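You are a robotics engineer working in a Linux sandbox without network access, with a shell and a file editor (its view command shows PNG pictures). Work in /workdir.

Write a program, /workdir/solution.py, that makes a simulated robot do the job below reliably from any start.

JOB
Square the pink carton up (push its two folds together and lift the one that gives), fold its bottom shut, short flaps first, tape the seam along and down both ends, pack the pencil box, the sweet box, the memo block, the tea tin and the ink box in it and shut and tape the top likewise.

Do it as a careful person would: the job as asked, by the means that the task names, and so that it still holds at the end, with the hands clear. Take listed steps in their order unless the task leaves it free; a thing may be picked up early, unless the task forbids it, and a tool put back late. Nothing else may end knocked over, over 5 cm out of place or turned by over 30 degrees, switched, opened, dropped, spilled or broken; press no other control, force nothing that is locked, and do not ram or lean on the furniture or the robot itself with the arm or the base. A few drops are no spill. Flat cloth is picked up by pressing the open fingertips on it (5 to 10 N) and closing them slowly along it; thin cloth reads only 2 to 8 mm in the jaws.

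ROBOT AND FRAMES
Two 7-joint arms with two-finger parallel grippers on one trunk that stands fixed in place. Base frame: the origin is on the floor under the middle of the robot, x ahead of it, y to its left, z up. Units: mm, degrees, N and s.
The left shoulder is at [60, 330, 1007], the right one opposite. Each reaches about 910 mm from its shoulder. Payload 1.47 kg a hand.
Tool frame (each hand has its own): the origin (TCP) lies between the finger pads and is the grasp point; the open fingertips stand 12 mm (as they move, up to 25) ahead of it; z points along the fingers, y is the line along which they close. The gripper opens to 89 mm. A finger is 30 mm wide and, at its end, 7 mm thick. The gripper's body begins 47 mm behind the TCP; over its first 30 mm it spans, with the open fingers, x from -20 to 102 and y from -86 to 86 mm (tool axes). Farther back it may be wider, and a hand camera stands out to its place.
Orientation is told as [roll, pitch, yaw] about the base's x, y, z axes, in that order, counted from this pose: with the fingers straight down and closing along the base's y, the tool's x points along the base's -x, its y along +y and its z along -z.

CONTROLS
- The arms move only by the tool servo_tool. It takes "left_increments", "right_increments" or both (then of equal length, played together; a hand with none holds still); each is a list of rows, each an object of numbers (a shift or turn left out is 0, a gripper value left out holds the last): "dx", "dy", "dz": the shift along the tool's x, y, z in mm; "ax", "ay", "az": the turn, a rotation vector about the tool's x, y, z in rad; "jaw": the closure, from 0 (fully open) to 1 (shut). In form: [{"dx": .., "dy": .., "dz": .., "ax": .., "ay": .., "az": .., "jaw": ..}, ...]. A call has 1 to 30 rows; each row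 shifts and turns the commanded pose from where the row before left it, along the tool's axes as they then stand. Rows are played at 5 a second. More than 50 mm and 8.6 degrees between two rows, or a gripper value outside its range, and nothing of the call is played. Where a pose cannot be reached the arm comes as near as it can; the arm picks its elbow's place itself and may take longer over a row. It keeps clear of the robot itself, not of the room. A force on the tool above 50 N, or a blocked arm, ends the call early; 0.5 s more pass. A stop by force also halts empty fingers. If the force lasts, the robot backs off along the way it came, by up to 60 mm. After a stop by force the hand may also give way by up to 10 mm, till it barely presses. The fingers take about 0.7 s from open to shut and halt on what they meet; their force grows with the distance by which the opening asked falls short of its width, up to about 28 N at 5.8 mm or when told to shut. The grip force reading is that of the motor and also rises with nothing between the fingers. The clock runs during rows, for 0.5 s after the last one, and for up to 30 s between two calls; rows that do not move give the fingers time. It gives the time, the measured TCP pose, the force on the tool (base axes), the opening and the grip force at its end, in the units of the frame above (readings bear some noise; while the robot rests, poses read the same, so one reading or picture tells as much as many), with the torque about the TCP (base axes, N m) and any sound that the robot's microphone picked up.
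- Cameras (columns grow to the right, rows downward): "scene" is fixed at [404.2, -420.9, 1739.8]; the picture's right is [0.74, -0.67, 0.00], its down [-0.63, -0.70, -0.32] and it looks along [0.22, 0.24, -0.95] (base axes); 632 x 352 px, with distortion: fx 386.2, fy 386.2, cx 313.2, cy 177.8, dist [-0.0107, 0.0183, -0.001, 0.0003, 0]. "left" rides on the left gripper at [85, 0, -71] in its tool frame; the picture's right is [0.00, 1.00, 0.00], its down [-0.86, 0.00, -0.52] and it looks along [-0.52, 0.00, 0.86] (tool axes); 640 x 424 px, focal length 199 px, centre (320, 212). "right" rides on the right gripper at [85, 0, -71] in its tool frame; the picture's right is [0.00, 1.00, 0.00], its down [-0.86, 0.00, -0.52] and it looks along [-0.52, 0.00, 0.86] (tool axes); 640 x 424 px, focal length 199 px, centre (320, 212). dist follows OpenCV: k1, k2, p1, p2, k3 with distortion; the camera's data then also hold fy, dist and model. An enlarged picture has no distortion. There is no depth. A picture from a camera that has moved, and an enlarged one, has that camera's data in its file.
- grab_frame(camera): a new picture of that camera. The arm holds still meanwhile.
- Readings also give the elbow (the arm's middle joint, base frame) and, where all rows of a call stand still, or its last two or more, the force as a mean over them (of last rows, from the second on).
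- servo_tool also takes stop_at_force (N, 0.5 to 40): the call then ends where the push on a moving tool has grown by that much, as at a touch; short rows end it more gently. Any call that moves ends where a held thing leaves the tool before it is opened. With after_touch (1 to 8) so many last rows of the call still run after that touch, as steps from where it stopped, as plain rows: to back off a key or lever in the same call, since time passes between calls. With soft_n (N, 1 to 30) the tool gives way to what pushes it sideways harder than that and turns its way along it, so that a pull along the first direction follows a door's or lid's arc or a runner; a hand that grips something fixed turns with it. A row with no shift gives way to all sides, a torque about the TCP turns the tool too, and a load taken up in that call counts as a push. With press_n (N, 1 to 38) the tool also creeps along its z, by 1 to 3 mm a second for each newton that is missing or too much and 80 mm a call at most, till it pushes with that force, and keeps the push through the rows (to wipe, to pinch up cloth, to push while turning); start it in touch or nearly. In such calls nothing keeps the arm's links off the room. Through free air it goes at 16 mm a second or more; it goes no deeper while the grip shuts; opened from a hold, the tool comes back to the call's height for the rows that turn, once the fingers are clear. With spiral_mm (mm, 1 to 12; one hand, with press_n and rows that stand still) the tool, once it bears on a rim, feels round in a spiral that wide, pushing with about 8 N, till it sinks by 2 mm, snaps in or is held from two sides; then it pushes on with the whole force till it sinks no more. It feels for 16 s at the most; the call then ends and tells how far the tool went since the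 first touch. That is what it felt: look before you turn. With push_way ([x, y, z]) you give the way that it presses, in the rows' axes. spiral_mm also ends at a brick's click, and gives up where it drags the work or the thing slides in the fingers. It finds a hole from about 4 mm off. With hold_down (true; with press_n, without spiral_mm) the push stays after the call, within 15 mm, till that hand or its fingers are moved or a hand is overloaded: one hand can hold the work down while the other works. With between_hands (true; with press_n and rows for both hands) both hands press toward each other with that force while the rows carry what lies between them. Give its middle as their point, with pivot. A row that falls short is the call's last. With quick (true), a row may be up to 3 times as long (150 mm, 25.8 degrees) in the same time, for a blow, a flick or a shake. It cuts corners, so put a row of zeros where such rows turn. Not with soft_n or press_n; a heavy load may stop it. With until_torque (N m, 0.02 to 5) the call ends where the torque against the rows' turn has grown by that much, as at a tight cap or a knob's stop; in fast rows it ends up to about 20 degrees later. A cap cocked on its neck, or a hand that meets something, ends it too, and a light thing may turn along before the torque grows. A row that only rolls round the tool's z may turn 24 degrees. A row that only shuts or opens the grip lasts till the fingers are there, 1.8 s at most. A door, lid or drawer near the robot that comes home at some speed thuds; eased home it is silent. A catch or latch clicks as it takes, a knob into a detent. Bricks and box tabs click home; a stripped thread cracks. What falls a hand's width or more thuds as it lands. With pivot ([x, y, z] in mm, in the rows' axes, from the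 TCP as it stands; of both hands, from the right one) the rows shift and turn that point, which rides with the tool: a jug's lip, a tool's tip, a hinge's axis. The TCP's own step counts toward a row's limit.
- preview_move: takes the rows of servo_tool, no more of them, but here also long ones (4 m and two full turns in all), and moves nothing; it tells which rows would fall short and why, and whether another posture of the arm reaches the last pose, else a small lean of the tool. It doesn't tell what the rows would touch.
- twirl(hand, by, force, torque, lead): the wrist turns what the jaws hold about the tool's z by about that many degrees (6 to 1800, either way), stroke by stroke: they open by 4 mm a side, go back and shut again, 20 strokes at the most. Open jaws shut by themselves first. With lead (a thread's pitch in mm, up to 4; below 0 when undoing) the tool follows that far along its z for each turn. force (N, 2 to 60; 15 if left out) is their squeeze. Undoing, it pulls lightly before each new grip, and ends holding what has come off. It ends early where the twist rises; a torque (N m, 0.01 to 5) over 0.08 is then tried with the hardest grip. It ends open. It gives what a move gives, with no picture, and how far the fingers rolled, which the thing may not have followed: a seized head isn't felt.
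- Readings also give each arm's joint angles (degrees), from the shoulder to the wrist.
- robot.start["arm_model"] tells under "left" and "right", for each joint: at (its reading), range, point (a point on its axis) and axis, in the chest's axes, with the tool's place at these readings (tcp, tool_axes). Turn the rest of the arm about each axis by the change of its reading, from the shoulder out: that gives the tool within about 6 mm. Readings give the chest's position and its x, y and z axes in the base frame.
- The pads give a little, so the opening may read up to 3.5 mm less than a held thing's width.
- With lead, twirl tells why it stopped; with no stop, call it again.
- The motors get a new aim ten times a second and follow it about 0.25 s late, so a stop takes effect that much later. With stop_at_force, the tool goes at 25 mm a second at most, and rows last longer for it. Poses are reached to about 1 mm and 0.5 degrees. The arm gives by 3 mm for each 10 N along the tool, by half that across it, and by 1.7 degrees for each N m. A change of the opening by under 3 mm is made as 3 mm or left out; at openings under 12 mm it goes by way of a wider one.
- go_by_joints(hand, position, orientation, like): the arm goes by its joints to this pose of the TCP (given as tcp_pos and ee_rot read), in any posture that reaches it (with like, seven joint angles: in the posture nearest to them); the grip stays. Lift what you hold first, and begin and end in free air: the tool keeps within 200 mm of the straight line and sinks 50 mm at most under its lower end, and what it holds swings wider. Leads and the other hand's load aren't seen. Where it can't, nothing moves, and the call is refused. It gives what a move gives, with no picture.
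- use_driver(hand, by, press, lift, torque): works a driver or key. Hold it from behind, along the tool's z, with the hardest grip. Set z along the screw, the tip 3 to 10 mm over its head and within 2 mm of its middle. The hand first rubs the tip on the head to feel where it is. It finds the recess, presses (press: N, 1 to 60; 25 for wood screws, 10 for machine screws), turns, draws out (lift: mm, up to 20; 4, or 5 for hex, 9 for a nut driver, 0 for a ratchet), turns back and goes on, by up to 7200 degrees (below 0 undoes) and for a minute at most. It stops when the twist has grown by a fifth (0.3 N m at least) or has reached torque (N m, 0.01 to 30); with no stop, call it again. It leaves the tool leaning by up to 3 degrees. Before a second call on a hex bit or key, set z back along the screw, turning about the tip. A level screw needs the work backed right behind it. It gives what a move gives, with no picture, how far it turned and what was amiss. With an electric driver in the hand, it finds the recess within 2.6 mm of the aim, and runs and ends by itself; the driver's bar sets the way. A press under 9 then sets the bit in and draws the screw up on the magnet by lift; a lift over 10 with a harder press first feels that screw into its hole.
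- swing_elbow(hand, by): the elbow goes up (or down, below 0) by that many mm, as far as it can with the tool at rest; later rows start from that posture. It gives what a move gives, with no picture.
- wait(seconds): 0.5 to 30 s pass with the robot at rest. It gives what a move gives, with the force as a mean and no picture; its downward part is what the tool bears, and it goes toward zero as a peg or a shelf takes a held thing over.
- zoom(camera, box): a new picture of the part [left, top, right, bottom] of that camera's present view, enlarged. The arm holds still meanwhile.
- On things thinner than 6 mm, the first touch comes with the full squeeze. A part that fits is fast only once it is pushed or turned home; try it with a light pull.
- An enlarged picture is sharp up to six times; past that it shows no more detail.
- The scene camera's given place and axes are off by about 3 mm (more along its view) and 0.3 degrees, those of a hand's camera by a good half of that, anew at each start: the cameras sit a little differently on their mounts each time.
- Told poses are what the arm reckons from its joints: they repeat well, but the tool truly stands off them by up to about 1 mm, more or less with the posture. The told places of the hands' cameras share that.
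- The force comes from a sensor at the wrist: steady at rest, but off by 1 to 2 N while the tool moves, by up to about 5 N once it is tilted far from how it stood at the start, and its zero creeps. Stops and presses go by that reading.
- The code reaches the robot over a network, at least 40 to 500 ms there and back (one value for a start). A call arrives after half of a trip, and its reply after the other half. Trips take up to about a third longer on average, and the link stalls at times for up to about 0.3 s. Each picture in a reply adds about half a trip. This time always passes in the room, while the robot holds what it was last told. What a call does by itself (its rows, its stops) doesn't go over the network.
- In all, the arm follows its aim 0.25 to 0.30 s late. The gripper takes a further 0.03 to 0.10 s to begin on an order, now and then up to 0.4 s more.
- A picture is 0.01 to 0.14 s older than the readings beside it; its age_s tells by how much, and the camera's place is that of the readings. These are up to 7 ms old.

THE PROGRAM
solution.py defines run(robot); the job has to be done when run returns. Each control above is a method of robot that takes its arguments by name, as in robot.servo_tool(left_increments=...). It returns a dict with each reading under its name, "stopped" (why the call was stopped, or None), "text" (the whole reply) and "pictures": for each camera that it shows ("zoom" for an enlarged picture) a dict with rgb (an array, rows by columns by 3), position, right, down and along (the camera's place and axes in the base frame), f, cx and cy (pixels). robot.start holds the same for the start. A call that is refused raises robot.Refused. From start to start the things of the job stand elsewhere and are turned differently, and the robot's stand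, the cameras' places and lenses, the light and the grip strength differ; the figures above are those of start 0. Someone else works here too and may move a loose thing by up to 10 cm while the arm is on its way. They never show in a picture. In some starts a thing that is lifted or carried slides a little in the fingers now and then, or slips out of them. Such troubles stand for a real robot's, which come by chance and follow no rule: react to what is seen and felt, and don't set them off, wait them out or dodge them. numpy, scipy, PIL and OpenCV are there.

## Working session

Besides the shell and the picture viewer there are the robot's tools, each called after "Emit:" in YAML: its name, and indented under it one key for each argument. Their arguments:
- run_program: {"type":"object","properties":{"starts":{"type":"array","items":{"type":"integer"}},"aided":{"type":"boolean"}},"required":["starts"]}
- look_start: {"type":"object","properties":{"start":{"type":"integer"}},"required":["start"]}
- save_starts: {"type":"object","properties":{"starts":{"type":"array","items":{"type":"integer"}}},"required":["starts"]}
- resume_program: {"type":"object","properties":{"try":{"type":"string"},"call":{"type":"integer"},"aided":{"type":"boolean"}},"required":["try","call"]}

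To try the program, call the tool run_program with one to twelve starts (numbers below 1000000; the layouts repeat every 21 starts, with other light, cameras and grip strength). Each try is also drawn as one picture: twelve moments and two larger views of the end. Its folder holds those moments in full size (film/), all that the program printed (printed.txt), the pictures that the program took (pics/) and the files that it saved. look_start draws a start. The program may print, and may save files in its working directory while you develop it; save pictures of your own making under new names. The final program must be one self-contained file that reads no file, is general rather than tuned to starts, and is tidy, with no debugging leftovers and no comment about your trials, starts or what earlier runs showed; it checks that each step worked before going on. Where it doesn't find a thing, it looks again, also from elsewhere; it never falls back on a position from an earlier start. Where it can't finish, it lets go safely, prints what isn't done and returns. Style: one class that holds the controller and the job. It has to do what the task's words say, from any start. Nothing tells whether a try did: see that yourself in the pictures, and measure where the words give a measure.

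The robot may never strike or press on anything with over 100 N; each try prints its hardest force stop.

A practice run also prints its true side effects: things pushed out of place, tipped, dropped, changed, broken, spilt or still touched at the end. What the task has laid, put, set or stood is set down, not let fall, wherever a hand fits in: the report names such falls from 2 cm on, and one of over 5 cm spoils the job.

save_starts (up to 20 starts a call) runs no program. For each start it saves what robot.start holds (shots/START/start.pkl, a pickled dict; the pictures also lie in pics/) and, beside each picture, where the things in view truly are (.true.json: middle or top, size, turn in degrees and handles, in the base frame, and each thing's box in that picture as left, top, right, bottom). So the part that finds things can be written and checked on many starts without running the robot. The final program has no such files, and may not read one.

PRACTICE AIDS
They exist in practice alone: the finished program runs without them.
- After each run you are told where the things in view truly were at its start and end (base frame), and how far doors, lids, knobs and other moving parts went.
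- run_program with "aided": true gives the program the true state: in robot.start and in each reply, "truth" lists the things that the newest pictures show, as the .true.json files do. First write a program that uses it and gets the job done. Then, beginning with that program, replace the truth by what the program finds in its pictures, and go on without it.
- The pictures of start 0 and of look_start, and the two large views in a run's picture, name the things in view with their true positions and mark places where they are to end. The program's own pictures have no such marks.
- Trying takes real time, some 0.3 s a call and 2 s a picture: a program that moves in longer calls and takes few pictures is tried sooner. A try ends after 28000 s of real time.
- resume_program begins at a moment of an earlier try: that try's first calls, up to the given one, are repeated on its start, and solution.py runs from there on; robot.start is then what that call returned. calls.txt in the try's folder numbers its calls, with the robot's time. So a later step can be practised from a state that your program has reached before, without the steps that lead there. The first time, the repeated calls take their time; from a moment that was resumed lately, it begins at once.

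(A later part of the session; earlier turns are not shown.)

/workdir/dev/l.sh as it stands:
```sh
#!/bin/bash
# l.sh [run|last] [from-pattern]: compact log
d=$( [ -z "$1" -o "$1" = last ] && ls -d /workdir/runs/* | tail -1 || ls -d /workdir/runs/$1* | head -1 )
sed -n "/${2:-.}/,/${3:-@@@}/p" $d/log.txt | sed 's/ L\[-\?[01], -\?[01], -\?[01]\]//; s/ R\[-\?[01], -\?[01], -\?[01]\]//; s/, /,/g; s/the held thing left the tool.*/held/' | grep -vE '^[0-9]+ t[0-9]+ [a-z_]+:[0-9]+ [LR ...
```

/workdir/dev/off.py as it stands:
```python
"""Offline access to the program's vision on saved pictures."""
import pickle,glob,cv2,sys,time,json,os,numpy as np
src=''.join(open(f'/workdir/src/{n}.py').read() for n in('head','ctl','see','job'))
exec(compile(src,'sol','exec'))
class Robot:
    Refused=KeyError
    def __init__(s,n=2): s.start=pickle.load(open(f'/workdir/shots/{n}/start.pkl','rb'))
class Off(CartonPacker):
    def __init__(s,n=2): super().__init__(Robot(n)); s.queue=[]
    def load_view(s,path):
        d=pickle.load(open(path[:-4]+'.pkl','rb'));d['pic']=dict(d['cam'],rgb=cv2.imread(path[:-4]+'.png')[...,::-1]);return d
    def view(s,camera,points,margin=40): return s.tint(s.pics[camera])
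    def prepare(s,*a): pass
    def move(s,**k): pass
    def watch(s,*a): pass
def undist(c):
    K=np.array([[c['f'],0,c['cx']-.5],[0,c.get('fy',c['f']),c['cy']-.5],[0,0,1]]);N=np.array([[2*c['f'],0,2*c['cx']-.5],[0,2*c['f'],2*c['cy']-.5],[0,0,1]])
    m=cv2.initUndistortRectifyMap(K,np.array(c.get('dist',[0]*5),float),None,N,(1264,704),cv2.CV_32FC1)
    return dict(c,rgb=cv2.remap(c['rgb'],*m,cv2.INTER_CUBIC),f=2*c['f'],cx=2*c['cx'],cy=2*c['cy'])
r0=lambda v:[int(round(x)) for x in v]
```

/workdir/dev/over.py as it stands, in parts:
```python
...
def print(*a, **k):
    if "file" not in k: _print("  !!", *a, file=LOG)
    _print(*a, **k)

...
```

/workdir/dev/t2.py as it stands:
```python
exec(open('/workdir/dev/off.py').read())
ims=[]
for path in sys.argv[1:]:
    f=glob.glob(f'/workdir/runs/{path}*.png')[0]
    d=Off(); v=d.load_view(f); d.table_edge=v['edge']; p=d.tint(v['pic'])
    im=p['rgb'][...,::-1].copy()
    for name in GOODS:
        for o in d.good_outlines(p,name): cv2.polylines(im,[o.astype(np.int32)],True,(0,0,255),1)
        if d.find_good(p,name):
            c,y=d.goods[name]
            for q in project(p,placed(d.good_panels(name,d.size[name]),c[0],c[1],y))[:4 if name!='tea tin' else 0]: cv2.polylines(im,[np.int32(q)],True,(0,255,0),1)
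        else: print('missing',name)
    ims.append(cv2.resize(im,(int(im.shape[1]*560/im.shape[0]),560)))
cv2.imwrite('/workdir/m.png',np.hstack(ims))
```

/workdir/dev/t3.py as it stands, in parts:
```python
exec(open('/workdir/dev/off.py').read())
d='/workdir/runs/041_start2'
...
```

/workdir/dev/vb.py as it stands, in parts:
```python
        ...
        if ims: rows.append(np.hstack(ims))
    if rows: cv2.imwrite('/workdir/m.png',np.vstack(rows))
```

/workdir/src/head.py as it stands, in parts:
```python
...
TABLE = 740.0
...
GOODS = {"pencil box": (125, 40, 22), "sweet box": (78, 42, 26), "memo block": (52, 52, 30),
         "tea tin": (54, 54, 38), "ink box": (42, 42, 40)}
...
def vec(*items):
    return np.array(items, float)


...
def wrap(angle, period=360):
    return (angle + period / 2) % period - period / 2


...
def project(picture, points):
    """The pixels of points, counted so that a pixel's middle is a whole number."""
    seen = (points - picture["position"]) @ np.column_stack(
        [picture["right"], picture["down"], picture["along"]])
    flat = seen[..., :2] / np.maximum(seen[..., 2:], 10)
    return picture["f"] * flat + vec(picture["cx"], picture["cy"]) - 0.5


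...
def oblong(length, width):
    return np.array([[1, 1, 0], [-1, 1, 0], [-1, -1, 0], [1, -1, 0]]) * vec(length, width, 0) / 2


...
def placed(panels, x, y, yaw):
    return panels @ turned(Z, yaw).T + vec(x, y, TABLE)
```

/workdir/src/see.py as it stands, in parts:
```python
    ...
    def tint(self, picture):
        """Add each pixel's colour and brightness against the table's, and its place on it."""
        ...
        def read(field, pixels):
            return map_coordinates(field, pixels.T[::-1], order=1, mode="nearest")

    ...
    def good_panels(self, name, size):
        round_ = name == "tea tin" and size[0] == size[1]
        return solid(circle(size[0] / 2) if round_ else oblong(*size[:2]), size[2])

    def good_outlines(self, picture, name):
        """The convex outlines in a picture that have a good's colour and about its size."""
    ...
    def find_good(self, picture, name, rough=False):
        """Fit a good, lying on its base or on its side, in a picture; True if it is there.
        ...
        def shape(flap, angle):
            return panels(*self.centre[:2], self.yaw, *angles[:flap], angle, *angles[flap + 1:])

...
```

Emit:
run_program:
  starts: [0,7,12,13,15]
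  aided: true

```text
start 0: the program ran to its end; ended at 1503 s after 697 calls; force stops 0; side effects: none; picture: runs/043_start0/film.png
truly, at the start (base frame, mm): pink carton middle [647.0, -247.0, 742.0], turned -104.0 degrees; pencil box middle [791.0, -51.0, 751.0], turned -111.0 degrees; pink carton inside top [604.0, -235.0, 818.0], turned -104.0 degrees; sweet box middle [639.0, 101.0, 753.0], turned 53.0 degrees; memo block middle [803.0, 141.0, 755.0], turned -12.0 degrees; tea tin middle [575.0, -3.0, 759.0], turned 157.0 degrees; ink box middle [678.0, -31.0, 760.0], turned 94.0 degrees; pink carton front bottom flap middle [561.0, -224.0, 742.0], turned to 0.0 degrees (shut 90.0, open 0.0); pink carton left bottom flap middle [573.0, -196.0, 748.0], turned to 0.0 degrees (shut 90.0, open 0.0); pink carton back bottom flap middle [524.0, -370.0, 751.0], turned to 0.0 degrees (shut 90.0, open 0.0); pink carton right bottom flap middle [520.0, -400.0, 744.0], turned to -0.0 degrees (shut 90.0, open 0.0); pink carton left wall middle [655.0, -217.0, 748.0], turned to 2.0 degrees (shut 90.0, open 0.0); pink carton back wall middle [610.0, -392.0, 751.0], turned to 178.0 degrees (shut 90.0, open 0.0); pink carton left top flap middle [737.0, -239.0, 748.0], turned to 0.0 degrees (shut 90.0, open 0.0); pink carton front top flap middle [733.0, -269.0, 742.0], turned to 0.0 degrees (shut 90.0, open 0.0); pink carton back top flap middle [696.0, -414.0, 751.0], turned to 0.0 degrees (shut 90.0, open 0.0)
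truly, at the end (base frame, mm): pink carton middle [611.0, 6.0, 902.0], turned -171.0 degrees; pencil box middle [604.0, 29.0, 768.0], turned -171.0 degrees; pink carton inside top [612.0, -3.0, 814.0], turned -171.0 degrees; sweet box middle [602.0, 43.0, 795.0], turned 99.0 degrees; memo block middle [596.0, 73.0, 795.0], turned 99.0 degrees; tea tin middle [569.0, 173.0, 759.0], turned -62.0 degrees; ink box middle [561.0, 222.0, 760.0], turned 90.0 degrees; pink carton front top flap middle [601.0, 68.0, 957.0], turned to -37.8 degrees (shut 90.0, open 0.0); pink carton left top flap middle [700.0, 130.0, 868.0], turned to 0.0 degrees (shut 90.0, open 0.0); pink carton right top flap middle [489.0, 97.0, 868.0], turned to 0.3 degrees (shut 90.0, open 0.0); pink carton back top flap middle [589.0, 152.0, 782.0], turned to -27.9 degrees (shut 90.0, open 0.0); pink carton left wall middle [712.0, 54.0, 832.0], turned to 90.2 degrees (shut 90.0, open 0.0); pink carton right wall middle [501.0, 21.0, 832.0], turned to 90.2 degrees (shut 90.0, open 0.0); pink carton front bottom flap middle [615.0, -24.0, 846.0], turned to 90.1 degrees (shut 90.0, open 0.0); pink carton left bottom flap middle [681.0, 6.0, 813.0], turned to 89.8 degrees (shut 90.0, open 0.0); pink carton back wall middle [602.0, 69.0, 763.0], turned to 89.8 degrees (shut 90.0, open 0.0)
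truly, parts that move: pink carton front bottom flap turns from 90 (shut) to 0 (open) degrees: 0 at the start, 0 to 90.4 on the way, 90.1 at the end; pink carton left bottom flap turns from 90 (shut) to 0 (open) degrees: 0 at the start, 0 to 139.7 on the way, 89.8 at the end; pink carton back bottom flap turns from 90 (shut) to 0 (open) degrees: 0 at the start, 0 to 90.4 on the way, 90.1 at the end; pink carton right bottom flap turns from 90 (shut) to 0 (open) degrees: -0 at the start, -0 to 154.8 on the way, 89.8 at the end; pink carton left wall turns from 90 (shut) to 0 (open) degrees: 2 at the start, 2 to 135 on the way, 90.2 at the end; pink carton back wall turns from 90 (shut) to 0 (open) degrees: 178 at the start, 45 to 178 on the way, 89.8 at the end; pink carton left top flap turns from 90 (shut) to 0 (open) degrees: 0 at the start, 0 to 0 on the way, 0 at the end; pink carton front top flap turns from 90 (shut) to 0 (open) degrees: 0 at the start, -73 to 0.6 on the way, -37.8 at the end
Attempt 1 to pack the sweet box failed: something is in the way
Attempt 2 to pack the sweet box failed: something is in the way
Attempt 1 to pack the memo block failed: a held thing slipped out
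Attempt 2 to pack the memo block failed: a held thing slipped out
Attempt 1 to pack the tea tin failed: something is in the way
Attempt 2 to pack the tea tin failed: something is in the way
Attempt 3 to pack the tea tin failed: something is in the way
Attempt 4 to pack the tea tin failed: something is in the way
Attempt 5 to pack the tea tin failed: a held thing slipped out
Attempt 6 to pack the tea tin failed: the fingers met something
Attempt 7 to pack the tea tin failed: the carton is not seen as it should be
Not done: pack the tea tin; pack the ink box; fold the top's short flaps; fold the top's long flaps; tape the top

start 7: the program ran to its end; ended at 1458 s after 740 calls; force stops 0; side effects: none; picture: runs/043_start7/film.png
truly, at the start (base frame, mm): pink carton middle [667.0, -148.0, 742.0], turned -88.0 degrees; pencil box middle [769.0, 140.0, 751.0], turned -76.0 degrees; pink carton inside top [622.0, -149.0, 818.0], turned -88.0 degrees; sweet box middle [584.0, 42.0, 753.0], turned 152.0 degrees; memo block middle [712.0, 270.0, 755.0], turned -30.0 degrees; tea tin middle [596.0, 161.0, 759.0], turned -148.0 degrees; ink box middle [684.0, 148.0, 760.0], turned -116.0 degrees; pink carton back bottom flap middle [582.0, -301.0, 751.0], turned to 0.0 degrees (shut 90.0, open 0.0); pink carton back wall middle [671.0, -298.0, 751.0], turned to 178.0 degrees (shut 90.0, open 0.0); pink carton front bottom flap middle [578.0, -151.0, 742.0], turned to 0.0 degrees (shut 90.0, open 0.0); pink carton left bottom flap middle [581.0, -120.0, 748.0], turned to 0.0 degrees (shut 90.0, open 0.0); pink carton back top flap middle [760.0, -295.0, 751.0], turned to 0.0 degrees (shut 90.0, open 0.0); pink carton left wall middle [666.0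, -118.0, 748.0], turned to 2.0 degrees (shut 90.0, open 0.0); blue tape gun middle [668.0, -523.0, 769.0], turned 2.0 degrees; pink carton front top flap middle [755.0, -145.0, 742.0], turned to 0.0 degrees (shut 90.0, open 0.0); pink carton left top flap middle [751.0, -115.0, 748.0], turned to 0.0 degrees (shut 90.0, open 0.0)
truly, at the end (base frame, mm): pink carton middle [596.0, -108.0, 792.0], turned -180.0 degrees; pencil box middle [596.0, -25.0, 758.0], turned 0.0 degrees; pink carton inside top [596.0, -31.0, 748.0], turned -180.0 degrees; sweet box middle [597.0, -61.0, 775.0], turned -90.0 degrees; memo block middle [598.0, -76.0, 798.0], turned 90.0 degrees; tea tin middle [709.0, 405.0, 759.0], turned 35.0 degrees; ink box middle [560.0, 321.0, 760.0], turned -90.0 degrees; pink carton back top flap middle [598.0, 71.0, 871.0], turned to -42.3 degrees (shut 90.0, open 0.0); pink carton front top flap middle [596.0, -133.0, 872.0], turned to -41.4 degrees (shut 90.0, open 0.0); pink carton left top flap middle [704.0, -31.0, 877.0], turned to 0.0 degrees (shut 90.0, open 0.0); pink carton right top flap middle [490.0, -31.0, 877.0], turned to 0.0 degrees (shut 90.0, open 0.0); pink carton back wall middle [598.0, 45.0, 792.0], turned to 89.2 degrees (shut 90.0, open 0.0); pink carton left wall middle [704.0, -31.0, 792.0], turned to 90.8 degrees (shut 90.0, open 0.0); pink carton right wall middle [490.0, -31.0, 792.0], turned to 90.8 degrees (shut 90.0, open 0.0); pink carton back bottom flap middle [598.0, 7.0, 742.0], turned to 90.1 degrees (shut 90.0, open 0.0); pink carton front bottom flap middle [596.0, -70.0, 742.0], turned to 90.1 degrees (shut 90.0, open 0.0)
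truly, parts that move: pink carton back bottom flap turns from 90 (shut) to 0 (open) degrees: 0 at the start, 0 to 90.3 on the way, 90.1 at the end; pink carton back wall turns from 90 (shut) to 0 (open) degrees: 178 at the start, 45 to 178 on the way, 89.2 at the end; pink carton front bottom flap turns from 90 (shut) to 0 (open) degrees: 0 at the start, 0 to 90.3 on the way, 90.1 at the end; pink carton left bottom flap turns from 90 (shut) to 0 (open) degrees: 0 at the start, 0 to 141.9 on the way, 89.8 at the end; pink carton back top flap turns from 90 (shut) to 0 (open) degrees: 0 at the start, -74.7 to 1 on the way, -42.3 at the end; pink carton left wall turns from 90 (shut) to 0 (open) degrees: 2 at the start, 2 to 135 on the way, 90.8 at the end; pink carton front top flap turns from 90 (shut) to 0 (open) degrees: 0 at the start, -73 to 1.4 on the way, -41.4 at the end; pink carton left top flap turns from 90 (shut) to 0 (open) degrees: 0 at the start, 0 to 0 on the way, 0 at the end
Attempt 1 to pack the sweet box failed: the sweet box is not seen
Attempt 2 to pack the sweet box failed: something is in the way
Attempt 1 to pack the memo block failed: something is in the way
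Attempt 2 to pack the memo block failed: something is in the way
Attempt 1 to pack the tea tin failed: something is in the way
Attempt 2 to pack the tea tin failed: something is in the way
Attempt 3 to pack the tea tin failed: something is in the way
Attempt 4 to pack the tea tin failed: something is in the way
Attempt 5 to pack the tea tin failed: something is in the way
Attempt 6 to pack the tea tin failed: something is in the way
Attempt 7 to pack the tea tin failed: something is in the way
Not done: pack the tea tin; pack the ink box; fold the top's short flaps; fold the top's long flaps; tape the top

start 12: the program ran to its end; ended at 1785 s after 927 calls; force stops 0; side effects: none; picture: runs/043_start12/film.png
truly, at the start (base frame, mm): pink carton middle [631.0, -117.0, 742.0], turned -85.0 degrees; pencil box middle [862.0, -8.0, 751.0], turned 156.0 degrees; pink carton inside top [587.0, -120.0, 818.0], turned -85.0 degrees; sweet box middle [764.0, 194.0, 753.0], turned 32.0 degrees; memo block middle [673.0, 91.0, 755.0], turned -102.0 degrees; tea tin middle [565.0, 73.0, 759.0], turned 63.0 degrees; ink box middle [530.0, 203.0, 760.0], turned -95.0 degrees; pink carton back bottom flap middle [556.0, -274.0, 751.0], turned to 0.0 degrees (shut 90.0, open 0.0); pink carton front bottom flap middle [543.0, -124.0, 742.0], turned to 0.0 degrees (shut 90.0, open 0.0); pink carton back wall middle [644.0, -266.0, 751.0], turned to 178.0 degrees (shut 90.0, open 0.0); pink carton left bottom flap middle [544.0, -94.0, 748.0], turned to 0.0 degrees (shut 90.0, open 0.0); pink carton left wall middle [629.0, -87.0, 748.0], turned to 2.0 degrees (shut 90.0, open 0.0); pink carton back top flap middle [733.0, -258.0, 751.0], turned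 to 0.0 degrees (shut 90.0, open 0.0); pink carton front top flap middle [720.0, -109.0, 742.0], turned to 0.0 degrees (shut 90.0, open 0.0); pink carton left top flap middle [713.0, -79.0, 748.0], turned to 0.0 degrees (shut 90.0, open 0.0); blue tape gun middle [677.0, -471.0, 769.0], turned 23.0 degrees
truly, at the end (base frame, mm): pink carton middle [589.0, -124.0, 792.0], turned 165.0 degrees; tea tin middle [561.0, 405.0, 759.0], turned 137.0 degrees; pink carton back top flap middle [619.0, -12.0, 843.0], turned to 90.3 degrees (shut 90.0, open 0.0); pink carton front top flap middle [599.0, -87.0, 843.0], turned to 90.3 degrees (shut 90.0, open 0.0); pink carton right top flap middle [542.0, -32.0, 839.0], turned to 90.0 degrees (shut 90.0, open 0.0); pink carton back wall middle [629.0, 25.0, 792.0], turned to 89.9 degrees (shut 90.0, open 0.0); pink carton left top flap middle [675.0, -67.0, 839.0], turned to 90.0 degrees (shut 90.0, open 0.0); pink carton right wall middle [505.0, -22.0, 792.0], turned to 90.1 degrees (shut 90.0, open 0.0); blue tape gun middle [673.0, -473.0, 769.0], turned 22.0 degrees; pink carton left wall middle [712.0, -77.0, 792.0], turned to 90.1 degrees (shut 90.0, open 0.0); pink carton back bottom flap middle [619.0, -12.0, 742.0], turned to 90.0 degrees (shut 90.0, open 0.0)
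truly, parts that move: pink carton back bottom flap turns from 90 (shut) to 0 (open) degrees: 0 at the start, 0 to 90.3 on the way, 90 at the end; pink carton front bottom flap turns from 90 (shut) to 0 (open) degrees: 0 at the start, 0 to 90.3 on the way, 90 at the end; pink carton back wall turns from 90 (shut) to 0 (open) degrees: 178 at the start, 45 to 178 on the way, 89.9 at the end; pink carton left bottom flap turns from 90 (shut) to 0 (open) degrees: 0 at the start, 0 to 149.6 on the way, 89.7 at the end; pink carton left wall turns from 90 (shut) to 0 (open) degrees: 2 at the start, 2 to 135 on the way, 90.1 at the end; pink carton back top flap turns from 90 (shut) to 0 (open) degrees: 0 at the start, -74.7 to 90.3 on the way, 90.3 at the end; pink carton front top flap turns from 90 (shut) to 0 (open) degrees: 0 at the start, -76.9 to 90.3 on the way, 90.3 at the end; pink carton left top flap turns from 90 (shut) to 0 (open) degrees: 0 at the start, 0 to 145.1 on the way, 90 at the end
Attempt 1 to tape the bottom failed: the right hand cannot reach its aim
Attempt 1 to pack the sweet box failed: something is in the way
Attempt 2 to pack the sweet box failed: something is in the way
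Attempt 1 to pack the memo block failed: something is in the way
Attempt 2 to pack the memo block failed: something is in the way
Attempt 1 to pack the tea tin failed: something is in the way
Attempt 2 to pack the tea tin failed: something is in the way
Attempt 3 to pack the tea tin failed: something is in the way
Attempt 4 to pack the tea tin failed: something is in the way
Attempt 5 to pack the tea tin failed: something is in the way
Attempt 1 to tape the top failed: the right hand cannot reach its aim

start 13: the program ran to its end; ended at 1508 s after 787 calls; force stops 0; side effects: none; picture: runs/043_start13/film.png
truly, at the start (base frame, mm): pink carton middle [614.0, -99.0, 742.0], turned -92.0 degrees; pencil box middle [816.0, 11.0, 751.0], turned 86.0 degrees; pink carton inside top [570.0, -98.0, 818.0], turned -92.0 degrees; sweet box middle [600.0, 65.0, 753.0], turned 147.0 degrees; memo block middle [704.0, 58.0, 755.0], turned -66.0 degrees; tea tin middle [613.0, 305.0, 759.0], turned -143.0 degrees; ink box middle [559.0, 164.0, 760.0], turned -171.0 degrees; pink carton back bottom flap middle [521.0, -246.0, 751.0], turned to 0.0 degrees (shut 90.0, open 0.0); pink carton front bottom flap middle [526.0, -96.0, 742.0], turned to 0.0 degrees (shut 90.0, open 0.0); pink carton left bottom flap middle [531.0, -67.0, 748.0], turned to 0.0 degrees (shut 90.0, open 0.0); pink carton back wall middle [610.0, -249.0, 751.0], turned to 178.0 degrees (shut 90.0, open 0.0); pink carton left wall middle [615.0, -69.0, 748.0], turned to 2.0 degrees (shut 90.0, open 0.0); pink carton back top flap middle [698.0, -252.0, 751.0], turned to 0.0 degrees (shut 90.0, open 0.0); pink carton front top flap middle [703.0, -102.0, 742.0], turned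 to 0.0 degrees (shut 90.0, open 0.0); pink carton left top flap middle [700.0, -72.0, 748.0], turned to 0.0 degrees (shut 90.0, open 0.0)
truly, at the end (base frame, mm): pink carton middle [597.0, -111.0, 792.0], turned -179.0 degrees; pencil box middle [601.0, -35.0, 758.0], turned 1.0 degrees; pink carton inside top [596.0, -35.0, 748.0], turned -179.0 degrees; sweet box middle [599.0, -67.0, 778.0], turned -90.0 degrees; memo block middle [599.0, -80.0, 803.0], turned 91.0 degrees; tea tin middle [712.0, 451.0, 759.0], turned 25.0 degrees; ink box middle [561.0, 365.0, 760.0], turned 90.0 degrees; pink carton front top flap middle [597.0, -137.0, 871.0], turned to -42.2 degrees (shut 90.0, open 0.0); pink carton back top flap middle [596.0, 69.0, 871.0], turned to -43.2 degrees (shut 90.0, open 0.0); pink carton left top flap middle [703.0, -33.0, 877.0], turned to 0.0 degrees (shut 90.0, open 0.0); pink carton right top flap middle [490.0, -36.0, 877.0], turned to 0.0 degrees (shut 90.0, open 0.0); pink carton back wall middle [596.0, 42.0, 792.0], turned to 89.8 degrees (shut 90.0, open 0.0); blue tape gun middle [688.0, -465.0, 769.0], turned 6.0 degrees; pink carton left wall middle [703.0, -33.0, 792.0], turned to 90.2 degrees (shut 90.0, open 0.0); pink carton right wall middle [490.0, -36.0, 792.0], turned to 90.2 degrees (shut 90.0, open 0.0); pink carton front bottom flap middle [597.0, -73.0, 742.0], turned to 90.1 degrees (shut 90.0, open 0.0)
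truly, parts that move: pink carton back bottom flap turns from 90 (shut) to 0 (open) degrees: 0 at the start, 0 to 90.3 on the way, 90.1 at the end; pink carton front bottom flap turns from 90 (shut) to 0 (open) degrees: 0 at the start, 0 to 90.3 on the way, 90.1 at the end; pink carton left bottom flap turns from 90 (shut) to 0 (open) degrees: 0 at the start, 0 to 137.8 on the way, 89.8 at the end; pink carton back wall turns from 90 (shut) to 0 (open) degrees: 178 at the start, 45 to 178 on the way, 89.8 at the end; pink carton left wall turns from 90 (shut) to 0 (open) degrees: 2 at the start, 2 to 135 on the way, 90.2 at the end; pink carton back top flap turns from 90 (shut) to 0 (open) degrees: 0 at the start, -76 to 1.4 on the way, -43.2 at the end; pink carton front top flap turns from 90 (shut) to 0 (open) degrees: 0 at the start, -74.3 to 0.3 on the way, -42.2 at the end; pink carton left top flap turns from 90 (shut) to 0 (open) degrees: 0 at the start, 0 to 0 on the way, 0 at the end
Attempt 1 to move the goods aside failed: a held thing slipped out
Attempt 1 to tape the bottom failed: the right hand cannot reach its aim
Attempt 1 to pack the sweet box failed: something is in the way
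Attempt 2 to pack the sweet box failed: a held thing slipped out
Attempt 1 to pack the memo block failed: something is in the way
Attempt 2 to pack the memo block failed: something is in the way
Attempt 1 to pack the tea tin failed: something is in the way
Attempt 2 to pack the tea tin failed: something is in the way
Attempt 3 to pack the tea tin failed: a held thing slipped out
Attempt 4 to pack the tea tin failed: something is in the way
Attempt 5 to pack the tea tin failed: something is in the way
Attempt 6 to pack the tea tin failed: something is in the way
Attempt 7 to pack the tea tin failed: something is in the way
Not done: pack the tea tin; pack the ink box; fold the top's short flaps; fold the top's long flaps; tape the top

start 15: the program ran to its end; ended at 1482 s after 747 calls; force stops 0; side effects: none; picture: runs/043_start15/film.png
truly, at the start (base frame, mm): pink carton middle [564.0, -296.0, 742.0], turned -82.0 degrees; pencil box middle [815.0, -149.0, 751.0], turned 115.0 degrees; pink carton inside top [520.0, -302.0, 818.0], turned -82.0 degrees; sweet box middle [716.0, -104.0, 753.0], turned -70.0 degrees; memo block middle [861.0, 7.0, 755.0], turned 94.0 degrees; tea tin middle [581.0, -112.0, 759.0], turned 163.0 degrees; ink box middle [724.0, 21.0, 760.0], turned 44.0 degrees; pink carton back bottom flap middle [498.0, -457.0, 751.0], turned to 0.0 degrees (shut 90.0, open 0.0); pink carton back wall middle [586.0, -444.0, 751.0], turned to 178.0 degrees (shut 90.0, open 0.0); pink carton front bottom flap middle [476.0, -309.0, 742.0], turned to 0.0 degrees (shut 90.0, open 0.0); pink carton left bottom flap middle [476.0, -278.0, 748.0], turned to 0.0 degrees (shut 90.0, open 0.0); pink carton left wall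 middle [560.0, -266.0, 748.0], turned to 2.0 degrees (shut 90.0, open 0.0); pink carton back top flap middle [674.0, -432.0, 751.0], turned to 0.0 degrees (shut 90.0, open 0.0); pink carton front top flap middle [652.0, -283.0, 742.0], turned to 0.0 degrees (shut 90.0, open 0.0); pink carton left top flap middle [644.0, -254.0, 748.0], turned to 0.0 degrees (shut 90.0, open 0.0); blue tape gun middle [695.0, -671.0, 769.0], turned 11.0 degrees
truly, at the end (base frame, mm): pink carton middle [594.0, -87.0, 792.0], turned 179.0 degrees; pencil box middle [597.0, -10.0, 758.0], turned 179.0 degrees; pink carton inside top [595.0, -10.0, 748.0], turned 179.0 degrees; sweet box middle [595.0, -44.0, 777.0], turned 89.0 degrees; memo block middle [594.0, -56.0, 803.0], turned -91.0 degrees; tea tin middle [713.0, 205.0, 759.0], turned -43.0 degrees; ink box middle [895.0, 204.0, 760.0], turned 0.0 degrees; pink carton back top flap middle [597.0, 90.0, 873.0], turned to -38.9 degrees (shut 90.0, open 0.0); pink carton front top flap middle [594.0, -113.0, 871.0], turned to -42.8 degrees (shut 90.0, open 0.0); pink carton right top flap middle [489.0, -9.0, 877.0], turned to 0.0 degrees (shut 90.0, open 0.0); pink carton left top flap middle [702.0, -11.0, 877.0], turned to 0.0 degrees (shut 90.0, open 0.0); pink carton back wall middle [597.0, 66.0, 792.0], turned to 89.7 degrees (shut 90.0, open 0.0); pink carton right wall middle [489.0, -9.0, 792.0], turned to 90.3 degrees (shut 90.0, open 0.0); pink carton left wall middle [702.0, -11.0, 792.0], turned to 90.3 degrees (shut 90.0, open 0.0); pink carton back bottom flap middle [596.0, 28.0, 742.0], turned to 90.1 degrees (shut 90.0, open 0.0); pink carton front bottom flap middle [594.0, -49.0, 742.0], turned to 90.1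 degrees (shut 90.0, open 0.0)
truly, parts that move: pink carton back bottom flap turns from 90 (shut) to 0 (open) degrees: 0 at the start, 0 to 90.3 on the way, 90.1 at the end; pink carton back wall turns from 90 (shut) to 0 (open) degrees: 178 at the start, 45 to 178 on the way, 89.7 at the end; pink carton front bottom flap turns from 90 (shut) to 0 (open) degrees: 0 at the start, 0 to 90.3 on the way, 90.1 at the end; pink carton left bottom flap turns from 90 (shut) to 0 (open) degrees: 0 at the start, 0 to 152.5 on the way, 89.8 at the end; pink carton left wall turns from 90 (shut) to 0 (open) degrees: 2 at the start, 2 to 135 on the way, 90.3 at the end; pink carton back top flap turns from 90 (shut) to 0 (open) degrees: 0 at the start, -72.3 to 0.7 on the way, -38.9 at the end; pink carton front top flap turns from 90 (shut) to 0 (open) degrees: 0 at the start, -75.3 to 1 on the way, -42.8 at the end; pink carton left top flap turns from 90 (shut) to 0 (open) degrees: 0 at the start, 0 to 0 on the way, 0 at the end
Attempt 1 to pack the sweet box failed: something is in the way
Attempt 2 to pack the sweet box failed: something is in the way
Attempt 1 to pack the memo block failed: something is in the way
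Attempt 2 to pack the memo block failed: something is in the way
Attempt 1 to pack the tea tin failed: something is in the way
Attempt 2 to pack the tea tin failed: something is in the way
Attempt 3 to pack the tea tin failed: something is in the way
Attempt 4 to pack the tea tin failed: something is in the way
Attempt 5 to pack the tea tin failed: something is in the way
Attempt 6 to pack the tea tin failed: something is in the way
Attempt 7 to pack the tea tin failed: something is in the way
Not done: pack the tea tin; pack the ink box; fold the top's short flaps; fold the top's long flaps; tape the top
```

```bash
cd /workdir; W=140 dev/l.sh 043_start7 "STAGE 11" "STAGE 13" | sed 's/B\[[^]]*\] //' | head -40; for s in 12 13; do W=200 dev/l.sh 043_start$s "STAGE 7" "STAGE 8" | grep -B3 -A2 "OOR" | head -12; done
```

```text
== STAGE 11 pack the pencil box after call 314 centre [597,-55] yaw -3
  > v069_sight_good_l pen[729,405]180 e[1,0]-0 
325 t707 lower:1033 L w39/89 STOP row 4 (left hand): 
330 t714 push_aside:1576 L w0/89 STOP row 4 (left hand): 
  > v073_look_at_box_r [598,-55] -2 [1,-44,1,-46] e[1,0]-0.4 T[l0 r0 f-41 b-42]  q0.86
    in: pen[-1,1,18]-1
== STAGE 12 pack the sweet box after call 335 centre [598,-55] yaw -2
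  > v077_look_at_box_r [598,-30] 0 [1,-44,1,-46] e[2,1]-0.5 T[l0 r0 f-41 b-42]  q0.86
    in: pen[-2,1,18]-1
  > v078_sight_good_l swe[548,405]0 e[1,-1]0 MISSED
  at pack:1605 pick:1019
  > 79fail front[596,-108,792] yaw-180 tilt90 in[596,-31,748] tube91 T[l0 r0 f-41 b-42] 
  !! Attempt 1 to pack the sweet box failed: the sweet box is not seen
  > v082_look_at_box_r [598,-30] 0 [1,-42,1,-46] e[2,1]-0.5 T[l0 r0 f-41 b-42]  q0.88
    in: pen[-2,1,18]-1
  > v083_survey_goods_s edge 450.0 swe[548,405]0 e[1,-1]0 mem[626,405]0 e[0,0]0 tea[715,320]0 e[1,0]-0 ink[560,320]0 e[0,-1]0
  > v084_sight_good_l swe[547,405]-1 e[0,-1]-1 
379 t795 lower:1033 L w41/89 STOP row 28 (left hand): 
  at pack:1615
  > 86fail front[596,-108,792] yaw-180 tilt90 in[596,-31,748] tube91 T[l0 r0 f-41 b-42] 
  !! Attempt 2 to pack the sweet box failed: something is in the way
392 t818 lower:1033 L w41/89 STOP row 14 (left hand): 
  > v089_look_at_box_r [598,-30] 0 [1,-43,1,-46] e[2,1]-0.5 T[l0 r0 f-41 b-42]  q0.87
    in: pen[-2,1,18]-1
  > v090_survey_goods_s edge 450.0 swe[710,405]0 e[0,-1]0 mem[626,405]0 e[0,0]0 tea[715,320]0 e[1,0]-0 ink[560,320]0 e[0,-1]0
  > v091_sight_good_l swe[711,405]0 e[1,-1]0 
413 t858 lower:1033 L w41/89 STOP row 28 (left hand): 
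415 t868 lower:1033 L w41/89 STOP row 28 (left hand): 
  > v095_look_at_box_r [598,-30] 0 [1,-42,1,-46] e[2,1]-0.5 T[l0 r0 f-41 b-42]  q0.88
    in: pen[-2,1,18]-1 swe[-1,-35,35]-90tilt30
== STAGE 13 pack the memo block after call 421 centre [598,-30] yaw -0
  > v047_sight_grip_r [42.5  0.8 42.8] true handle [1,1,-1] centre [2,-1,0]
188 t417 take_gun:1416 R R[0,0,-4] w89/22
189 t421 gauge_gun:1449 R R[0,0,-4] w89/22
190 t422 gauge_gun:1451 R R[0,0,-5] w89/22 | right OOR: row 2 (row 2: joint 7 at its end (1 is at the shoulder); short by 14.0 mm and 5.0 degrees)
  at tape:1552 run_tape:1504 gauge_gun:1451 move:337 play:375
  > 48fail front[588,-122,866] yaw-18 tilt90 in[612,-49,911] tube90 B[l90 r87 f51 b51] T[l0 r-0 f0 b1] 
--
197 t425 back_off:1655 L R[0,0,-5] w89/22
198 t429 back_off:1655 L R[0,0,-4] w89/22
199 t430 back_off:1655 R R[0,0,-5] w89/22
200 t431 back_off:1655 R R[0,0,-5] w89/22 | right OOR: row 1 (row 1: joint 7 at its end (1 is at the shoulder); short by 19.0 mm and 0.0 degrees)
201 t432 back_off:1655 R R[0,0,-4] w89/22 | right OOR: row 1 (row 1: joint 7 at its end (1 is at the shoulder); short by 11.0 mm and 1.0 degrees)
  > v050_sight_grip_r [40.4  8.3 40.8] true handle [0,2,-1] centre [0,2,-1]
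216 t467 take_gun:1416 R R[0,0,-4] w89/22
217 t471 gauge_gun:1449 R R[0,0,-4] w89/22
218 t472 gauge_gun:1451 R R[0,0,-4] w89/22 | right OOR: row 2 (row 2: joint 7 at its end (1 is at the shoulder); short by 15.0 mm and 5.0 degrees)
  at tape:1552 run_tape:1504 gauge_gun:1451 move:337 play:375
  > 51fail front[587,-120,866] yaw-17 tilt90 in[609,-47,911] tube90 B[l87 r90 f51 b51] T[l0 r-0 f0 b1] 
--
225 t475 back_off:1655 L R[0,0,-4] w89/22
226 t479 back_off:1655 L R[0,0,-4] w89/22
227 t480 back_off:1655 R R[0,0,-4] w89/22
228 t481 back_off:1655 R R[0,0,-4] w89/22 | right OOR: row 1 (row 1: joint 7 at its end (1 is at the shoulder); short by 19.0 mm and 0.0 degrees)
229 t482 back_off:1655 R R[0,0,-4] w89/22 | right OOR: row 1 (row 1: joint 7 at its end (1 is at the shoulder); short by 17.0 mm and 0.0 degrees)
```

```bash
cd /workdir && for s in 0 7 12 13 15; do W=140 dev/l.sh 043_start$s "STAGE 4" "STAGE 7" | grep -E "look_at_box|fold_short" | sed 's/ T\[.*//; s/  > v[0-9]*_look_at_box_r//; s/^[0-9]* t[0-9]* fold_short_flaps:[0-9]*//' | tr '\n' ';'; echo; done; for s in 0 12 13 15; do W=140 dev/l.sh 043_start$s "STAGE 10" "STAGE 12" | grep -E "look_at_box|in:" | sed 's/ B\[.*//; s/  > v[0-9]*_look_at_box_r//'| tr '\n' ';'; echo; done
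```

```text
 [609,-49] -88 [-6,2,2,1] e[0,-1]0.5 B[l0 r0 f0 b0]; LR L[1,-2,3] R[0,2,3] w18/18; w L[1,-2,3] R[0,2,3] w18/18; [608,-43] -89 [90,2,90,1] e[-1,-1]0.3 B[l84 r93 f0 b0]; [608,-46] -17 [90,2,90,-1] e[2,0]-2.5 B[l84 r93 f1 b0]; [611,-41] -17 [90,52,90,51] e[0,-1]-0.3 B[l88 r93 f52 b52];
 [610,-50] -89 [-3,2,-5,1] e[1,-2]-0.3 B[l0 r-0 f0 b0]; LR L[0,-1,4] R[0,2,3] w18/18; w L[0,-1,3] R[0,2,3] w18/18; [610,-48] -89 [90,1,90,1] e[1,-1]0.0 B[l85 r89 f0 b0]; [612,-47] -19 [90,2,90,-2] e[5,1]-3.6 B[l85 r89 f1 b0]; [610,-52] -19 [90,52,90,52] e[0,1]-0.4 B[l87 r89 f51 b51];
 [610,-48] -90 [2,2,-6,0] e[0,0]0.3 B[l0 r-0 f0 b0]; LR L[0,-2,3] R[0,2,3] w18/18; w L[-1,-2,2] R[0,1,3] w18/18; [610,-52] -89 [90,1,90,1] e[0,1]0.7 B[l90 r84 f0 b0]; [611,-49] -18 [90,-2,90,0] e[3,0]-2.8 B[l90 r84 f1 b0]; [612,-49] -18 [90,51,90,51] e[1,0]0.2 B[l90 r87 f51 b51];
 [609,-47] -91 [-5,2,2,2] e[1,2]-0.0 B[l0 r-0 f0 b0]; LR L[0,-1,3] R[0,2,4] w18/18; w L[0,-1,2] R[1,2,3] w18/18; [609,-42] -91 [90,2,90,1] e[0,-2]0.4 B[l82 r90 f0 b0]; [609,-47] -17 [90,2,90,-1] e[4,-1]-2.1 B[l82 r90 f1 b0]; [610,-48] -16 [90,51,90,51] e[0,-2]0.6 B[l87 r90 f51 b51];
 [609,-50] -90 [2,2,2,1] e[0,-1]-0.3 B[l0 r0 f0 b0]; LR L[0,-2,3] R[0,2,3] w18/18; w L[0,-2,3] R[1,1,3] w18/18; [610,-60] -90 [90,1,90,1] e[0,-4]-0.2 B[l92 r83 f0 b0]; [608,-48] -18 [90,2,90,-2] e[4,-1]-2.9 B[l92 r83 f1 b0]; [609,-47] -18 [90,52,90,52] e[0,-2]-0.2 B[l92 r87 f51 b51];
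 [596,-55] 1 [2,-46,1,-38] e[1,-1]-0.2; [597,-55] 1 [2,-42,0,-38] e[0,-1]-0.4;    in: pen[0,-1,18]0;
 [598,-27] 0 [1,-42,0,-46] e[1,-1]-0.0; [599,-27] 0 [1,-46,0,-46] e[2,-1]-0.1;    in: pen[2,0,18]0;
 [597,-34] 0 [2,-43,0,-46] e[2,0]-0.7; [597,-35] 1 [2,-46,1,-46] e[1,-1]-0.2;    in: pen[4,-1,18]0;
 [596,-8] 0 [1,-46,0,-42] e[1,-2]-0.2; [596,-8] 0 [1,-43,0,-46] e[1,-2]-0.1;    in: pen[2,-1,18]0;
```

```bash
cd /workdir && grep -E "find_gun|take_gun|gauge_gun|prepare" runs/043_start12/joints.txt | awk -F'[][]' '{print $1, "[" $4 "]"}' | sed -n '1,200p' | awk '$1>=178 && $1<=190 || $1>=238 && $1<=262' ; echo; grep -E "find_gun|take_gun|gauge_gun|prepare" runs/043_start7/joints.txt | awk -F'[][]' '{print $1, "[" $4 "]"}' | tail -12;  W=150 dev/l.sh 043_start12 "Attempt 5 to pack the tea" "STAGE 15" | sed 's/B\[[^]]*\] //'; python3 dev/t2.py 043_start7/v078 2>&1 | tail -0; ls runs/043_start12 | grep look_down
```

```text
178 find_gun:892  [-54, -8, 25, 127, 48, 30, -64]
180 prepare:415  [-50, -60, 19, 154, 48, 56, -52]
181 prepare:416  [-48, -17, 2, 124, -135, -63, 94]
182 take_gun:1401  [-36, 36, 3, 86, -130, -44, 90]
184 take_gun:1409  [-43, 43, 10, 92, -124, -35, 76]
185 take_gun:1410  [-46, 50, 14, 93, -120, -30, 66]
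186 take_gun:1410  [-46, 50, 13, 92, -120, -31, 67]
188 take_gun:1416  [-37, 37, 3, 87, -128, -44, 88]
189 gauge_gun:1449  [-34, -14, 9, 155, -80, -56, 160]
190 gauge_gun:1451  [-34, -7, 10, 144, -90, -53, 175]

269 prepare:415  [-8, -12, -16, 109, 12, 98, 46]
270 prepare:416  [-76, -49, 32, 133, 45, 85, 107]
273 prepare:415  [-52, -75, 56, 139, 67, 82, 143]
274 prepare:416  [-52, -75, 56, 139, 67, 82, 143]
275 prepare:415  [-71, -48, 30, 134, 42, 82, 109]
276 prepare:416  [-130, 20, 79, 132, -119, -72, -16]
289 prepare:415  [-58, 28, 63, 80, 13, 85, 91]
290 prepare:416  [-58, 28, 63, 80, 13, 85, 91]
291 prepare:415  [-96, -18, 50, 111, 40, 110, 43]
292 prepare:416  [-140, 77, 110, 140, 6, 61, -145]
504 prepare:415  [-5, -25, -7, 120, -3, 84, 78]
505 prepare:416  [-5, -25, -7, 120, -3, 84, 78]
  !! Attempt 5 to pack the tea tin failed: something is in the way
699 t1366 back_off:1655 L L[-1,0,-2] w53/89
704 t1376 back_off:1655 R L[-1,0,-2] w53/89
705 t1381 stand_at:1090 L L[-1,0,-2] w53/89
706 t1384 lower:1033 L w53/89 STOP row 14 (left hand): 
  > v158_look_at_box_r [599,-28] 0 [1,-46,0,-46] e[2,-1]0.1 T[l-0 r0 f-44 b-42]  q0.87
    in: pen[2,4,18]-0 swe[0,-32,35]90tilt31 mem[1,-44,60]-0tilt31
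719 t1405 look_down:699 L L[-2,-1,-1] w89/89
  > v160_look_down_l edge 450.0 ink[560,320]0 e[-2,0]0
== STAGE 15 pack the ink box after call 720 centre [599,-28] yaw 0
v013_look_down_l.pkl
v013_look_down_l.png
v014_look_down_l.pkl
v014_look_down_l.png
v093_look_down_l.pkl
v093_look_down_l.png
v094_look_down_l.pkl
v094_look_down_l.png
v153_look_down_l.pkl
v153_look_down_l.png
v160_look_down_l.pkl
v160_look_down_l.png
```

```bash
cd /workdir && cat > dev/t2.py <<'EOF'
exec(open('/workdir/dev/off.py').read())
ims=[]
for path in sys.argv[1:]:
    f=glob.glob(f'/workdir/runs/{path}*.png')[0]
    d=Off(); v=d.load_view(f); d.table_edge=v['edge']; p=d.tint(v['pic'])
    im=p['rgb'][...,::-1].copy(); miss=[]
    for name in GOODS:
        for o in d.good_outlines(p,name): cv2.polylines(im,[o.astype(np.int32)],True,(255,0,0),1); cv2.putText(im,name[:3],tuple(int(a) for a in o[0]),0,.5,(0,0,0))
        if d.find_good(p,name):
            c,y=d.goods[name]
            for q in project(p,placed(d.good_panels(name,d.size[name]),c[0],c[1],y))[:4 if name!='tea tin' else 24]: cv2.polylines(im,[np.int32(q)],True,(0,255,0),1)
        else: miss.append(name[:3])
    print(path,'missing',miss)
    H=int(os.environ.get('H',400)); ims.append(cv2.resize(im,(int(im.shape[1]*H/im.shape[0]),H),interpolation=cv2.INTER_AREA))
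cv2.imwrite('/workdir/m.png',np.hstack(ims))
EOF
python3 dev/t2.py 043_start7/v078 043_start12/v159 043_start12/v160; W=150 dev/l.sh 043_start12 "STAGE 7" "STAGE 8" | grep -E "prepare|Attempt|REFUS|tape " | head
```

```text
043_start7/v078 missing ['pen', 'swe', 'tea']
043_start12/v159 missing ['pen', 'swe']
043_start12/v160 missing ['pen']
== STAGE 7 tape the bottom after call 176 centre [612,-49] yaw -18
  !! Attempt 1 to tape the bottom failed: the right hand cannot reach its aim
  > v066_is_taped_l tape True
  > v067_is_taped_r tape True
  > v068_is_taped_r tape True
```

View /workdir/m.png

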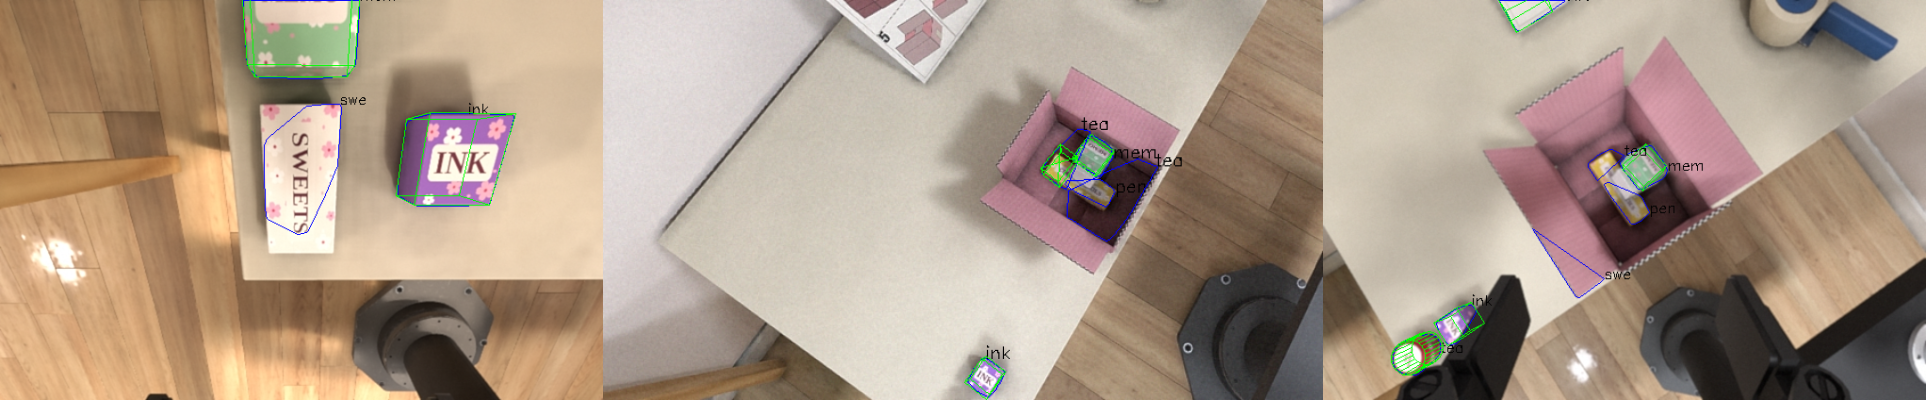

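```bash
cd /workdir && for s in 0 13; do grep -B2 "failed: a held" runs/043_start$s/log.txt | grep "^  at"; grep -E "STOP.*held thing" runs/043_start$s/log.txt | grep -E " w[0-9]/" | while read n rest; do echo "$s $n $(echo $rest | cut -c1-75) $(grep "^$n " runs/043_start$s/joints.txt | awk -F'[][]' '{print $6}')"; done; done
cat > dev/vg.py <<'EOF'
# vg.py [name] : find goods in all saved pictures, report misses
exec(open('/workdir/dev/off.py').read())
names=[n for n in GOODS if len(sys.argv)<2 or n[:3] in sys.argv[1:]]
stat={};bad=[]
for f in sorted(glob.glob('/workdir/runs/04[1-9]_*/v*.png')+glob.glob('/workdir/runs/0[5-9]*/v*.png')):
    kind=next((k for k in('sight_good','survey_goods','look_down') if k in f),None)
    if not kind: continue
    d=Off(); v=d.load_view(f); d.table_edge=v['edge']; p=None
    for name in names:
        t=v['truth'].get(name)
        if not t or name in v['packed'] or (kind=='sight_good' and v['args']['name']!=name): continue
        c=vec(*t['centre'][:2],TABLE); px=project(v['pic'],c+oblong(100,100)+20*Z)
        if t['centre'][2]>770 or kind!='sight_good' and((px<0).any() or (px>vec(*v['pic']['rgb'].shape[1::-1])).any()): continue
        p=p or d.tint(v['pic']); ok=d.find_good(p,name); key=(kind[:6],name[:3]); s=stat.setdefault(key,[0,0,0,[]]); s[0]+=1
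        e=np.linalg.norm(d.goods[name][0]-c) if ok else 0
        side=ok and d.size[name]!=GOODS[name] and t['tilt']<10
        ye=abs(wrap(d.goods[name][1]-t['yaw'],90))*(name!='tea tin') if ok else 0
        if not ok: s[1]+=1
        elif e>(4 if kind=='sight_good' else 12) or side or ye>(4 if kind=='sight_good' else 12): s[2]+=1
        else: s[3].append(e); continue
        if kind=='sight_good' or e>12: bad.append(f"{f[14:].split('_'+kind)[0]}:{name[:3]}:{'miss' if not ok else f'{e:.0f}/{ye:.0f}'+'side'*side}")
for k,s in sorted(stat.items()): print(*k,'n',s[0],'miss',s[1],'bad',s[2],f'mean {np.mean(s[3] or [0]):.1f}',end='; ')
print();print(*bad)
EOF
time python3 dev/vg.py
```

```text
  at pack:1607 move:345
  at pack:1607 move:345
0 444 t1031 pack:1607 L L[0, 0, 0] R[0, 0, -1] w0/89 STOP row 10 (left hand): the 621, 145, 954
0 473 t1078 pack:1607 L L[0, 0, 0] R[0, 1, -1] w4/89 STOP row 5 (left hand): the  627, 186, 857
  at clear_table:1124 park:1107 stand_at:1090 move:345
  at pack:1607 move:345
  at pack:1607 move:345
13 31 t48 stand_at:1090 L L[0, 0, 0] R[0, 0, 0] w0/89 STOP row 5 (left hand): the 559, 179, 837
13 438 t883 pack:1607 L L[0, 0, -1] R[0, 0, 0] w0/89 STOP row 14 (left hand): the  568, 192, 943
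13 640 t1239 pack:1607 L L[0, 0, -1] R[0, 0, 0] w0/89 STOP row 10 (left hand): the 611, 262, 916
look_d ink n 11 miss 0 bad 0 mean 1.0; look_d mem n 8 miss 0 bad 0 mean 1.0; look_d pen n 4 miss 0 bad 0 mean 2.1; look_d swe n 6 miss 4 bad 0 mean 1.9; look_d tea n 11 miss 0 bad 0 mean 1.2; sight_ ink n 25 miss 0 bad 0 mean 1.0; sight_ mem n 37 miss 0 bad 0 mean 1.1; sight_ pen n 42 miss 0 bad 0 mean 1.0; sight_ swe n 39 miss 1 bad 0 mean 1.7; sight_ tea n 57 miss 0 bad 0 mean 1.1; survey ink n 118 miss 0 bad 0 mean 2.3; survey mem n 96 miss 2 bad 0 mean 2.8; survey pen n 81 miss 0 bad 2 mean 2.3; survey swe n 84 miss 0 bad 1 mean 2.4; survey tea n 124 miss 3 bad 0 mean 2.8; 
043_start7/v007:swe:442/22 043_start7/v078:swe:miss
real	1m0.461s
user	0m54.233s
sys	0m2.595s
```

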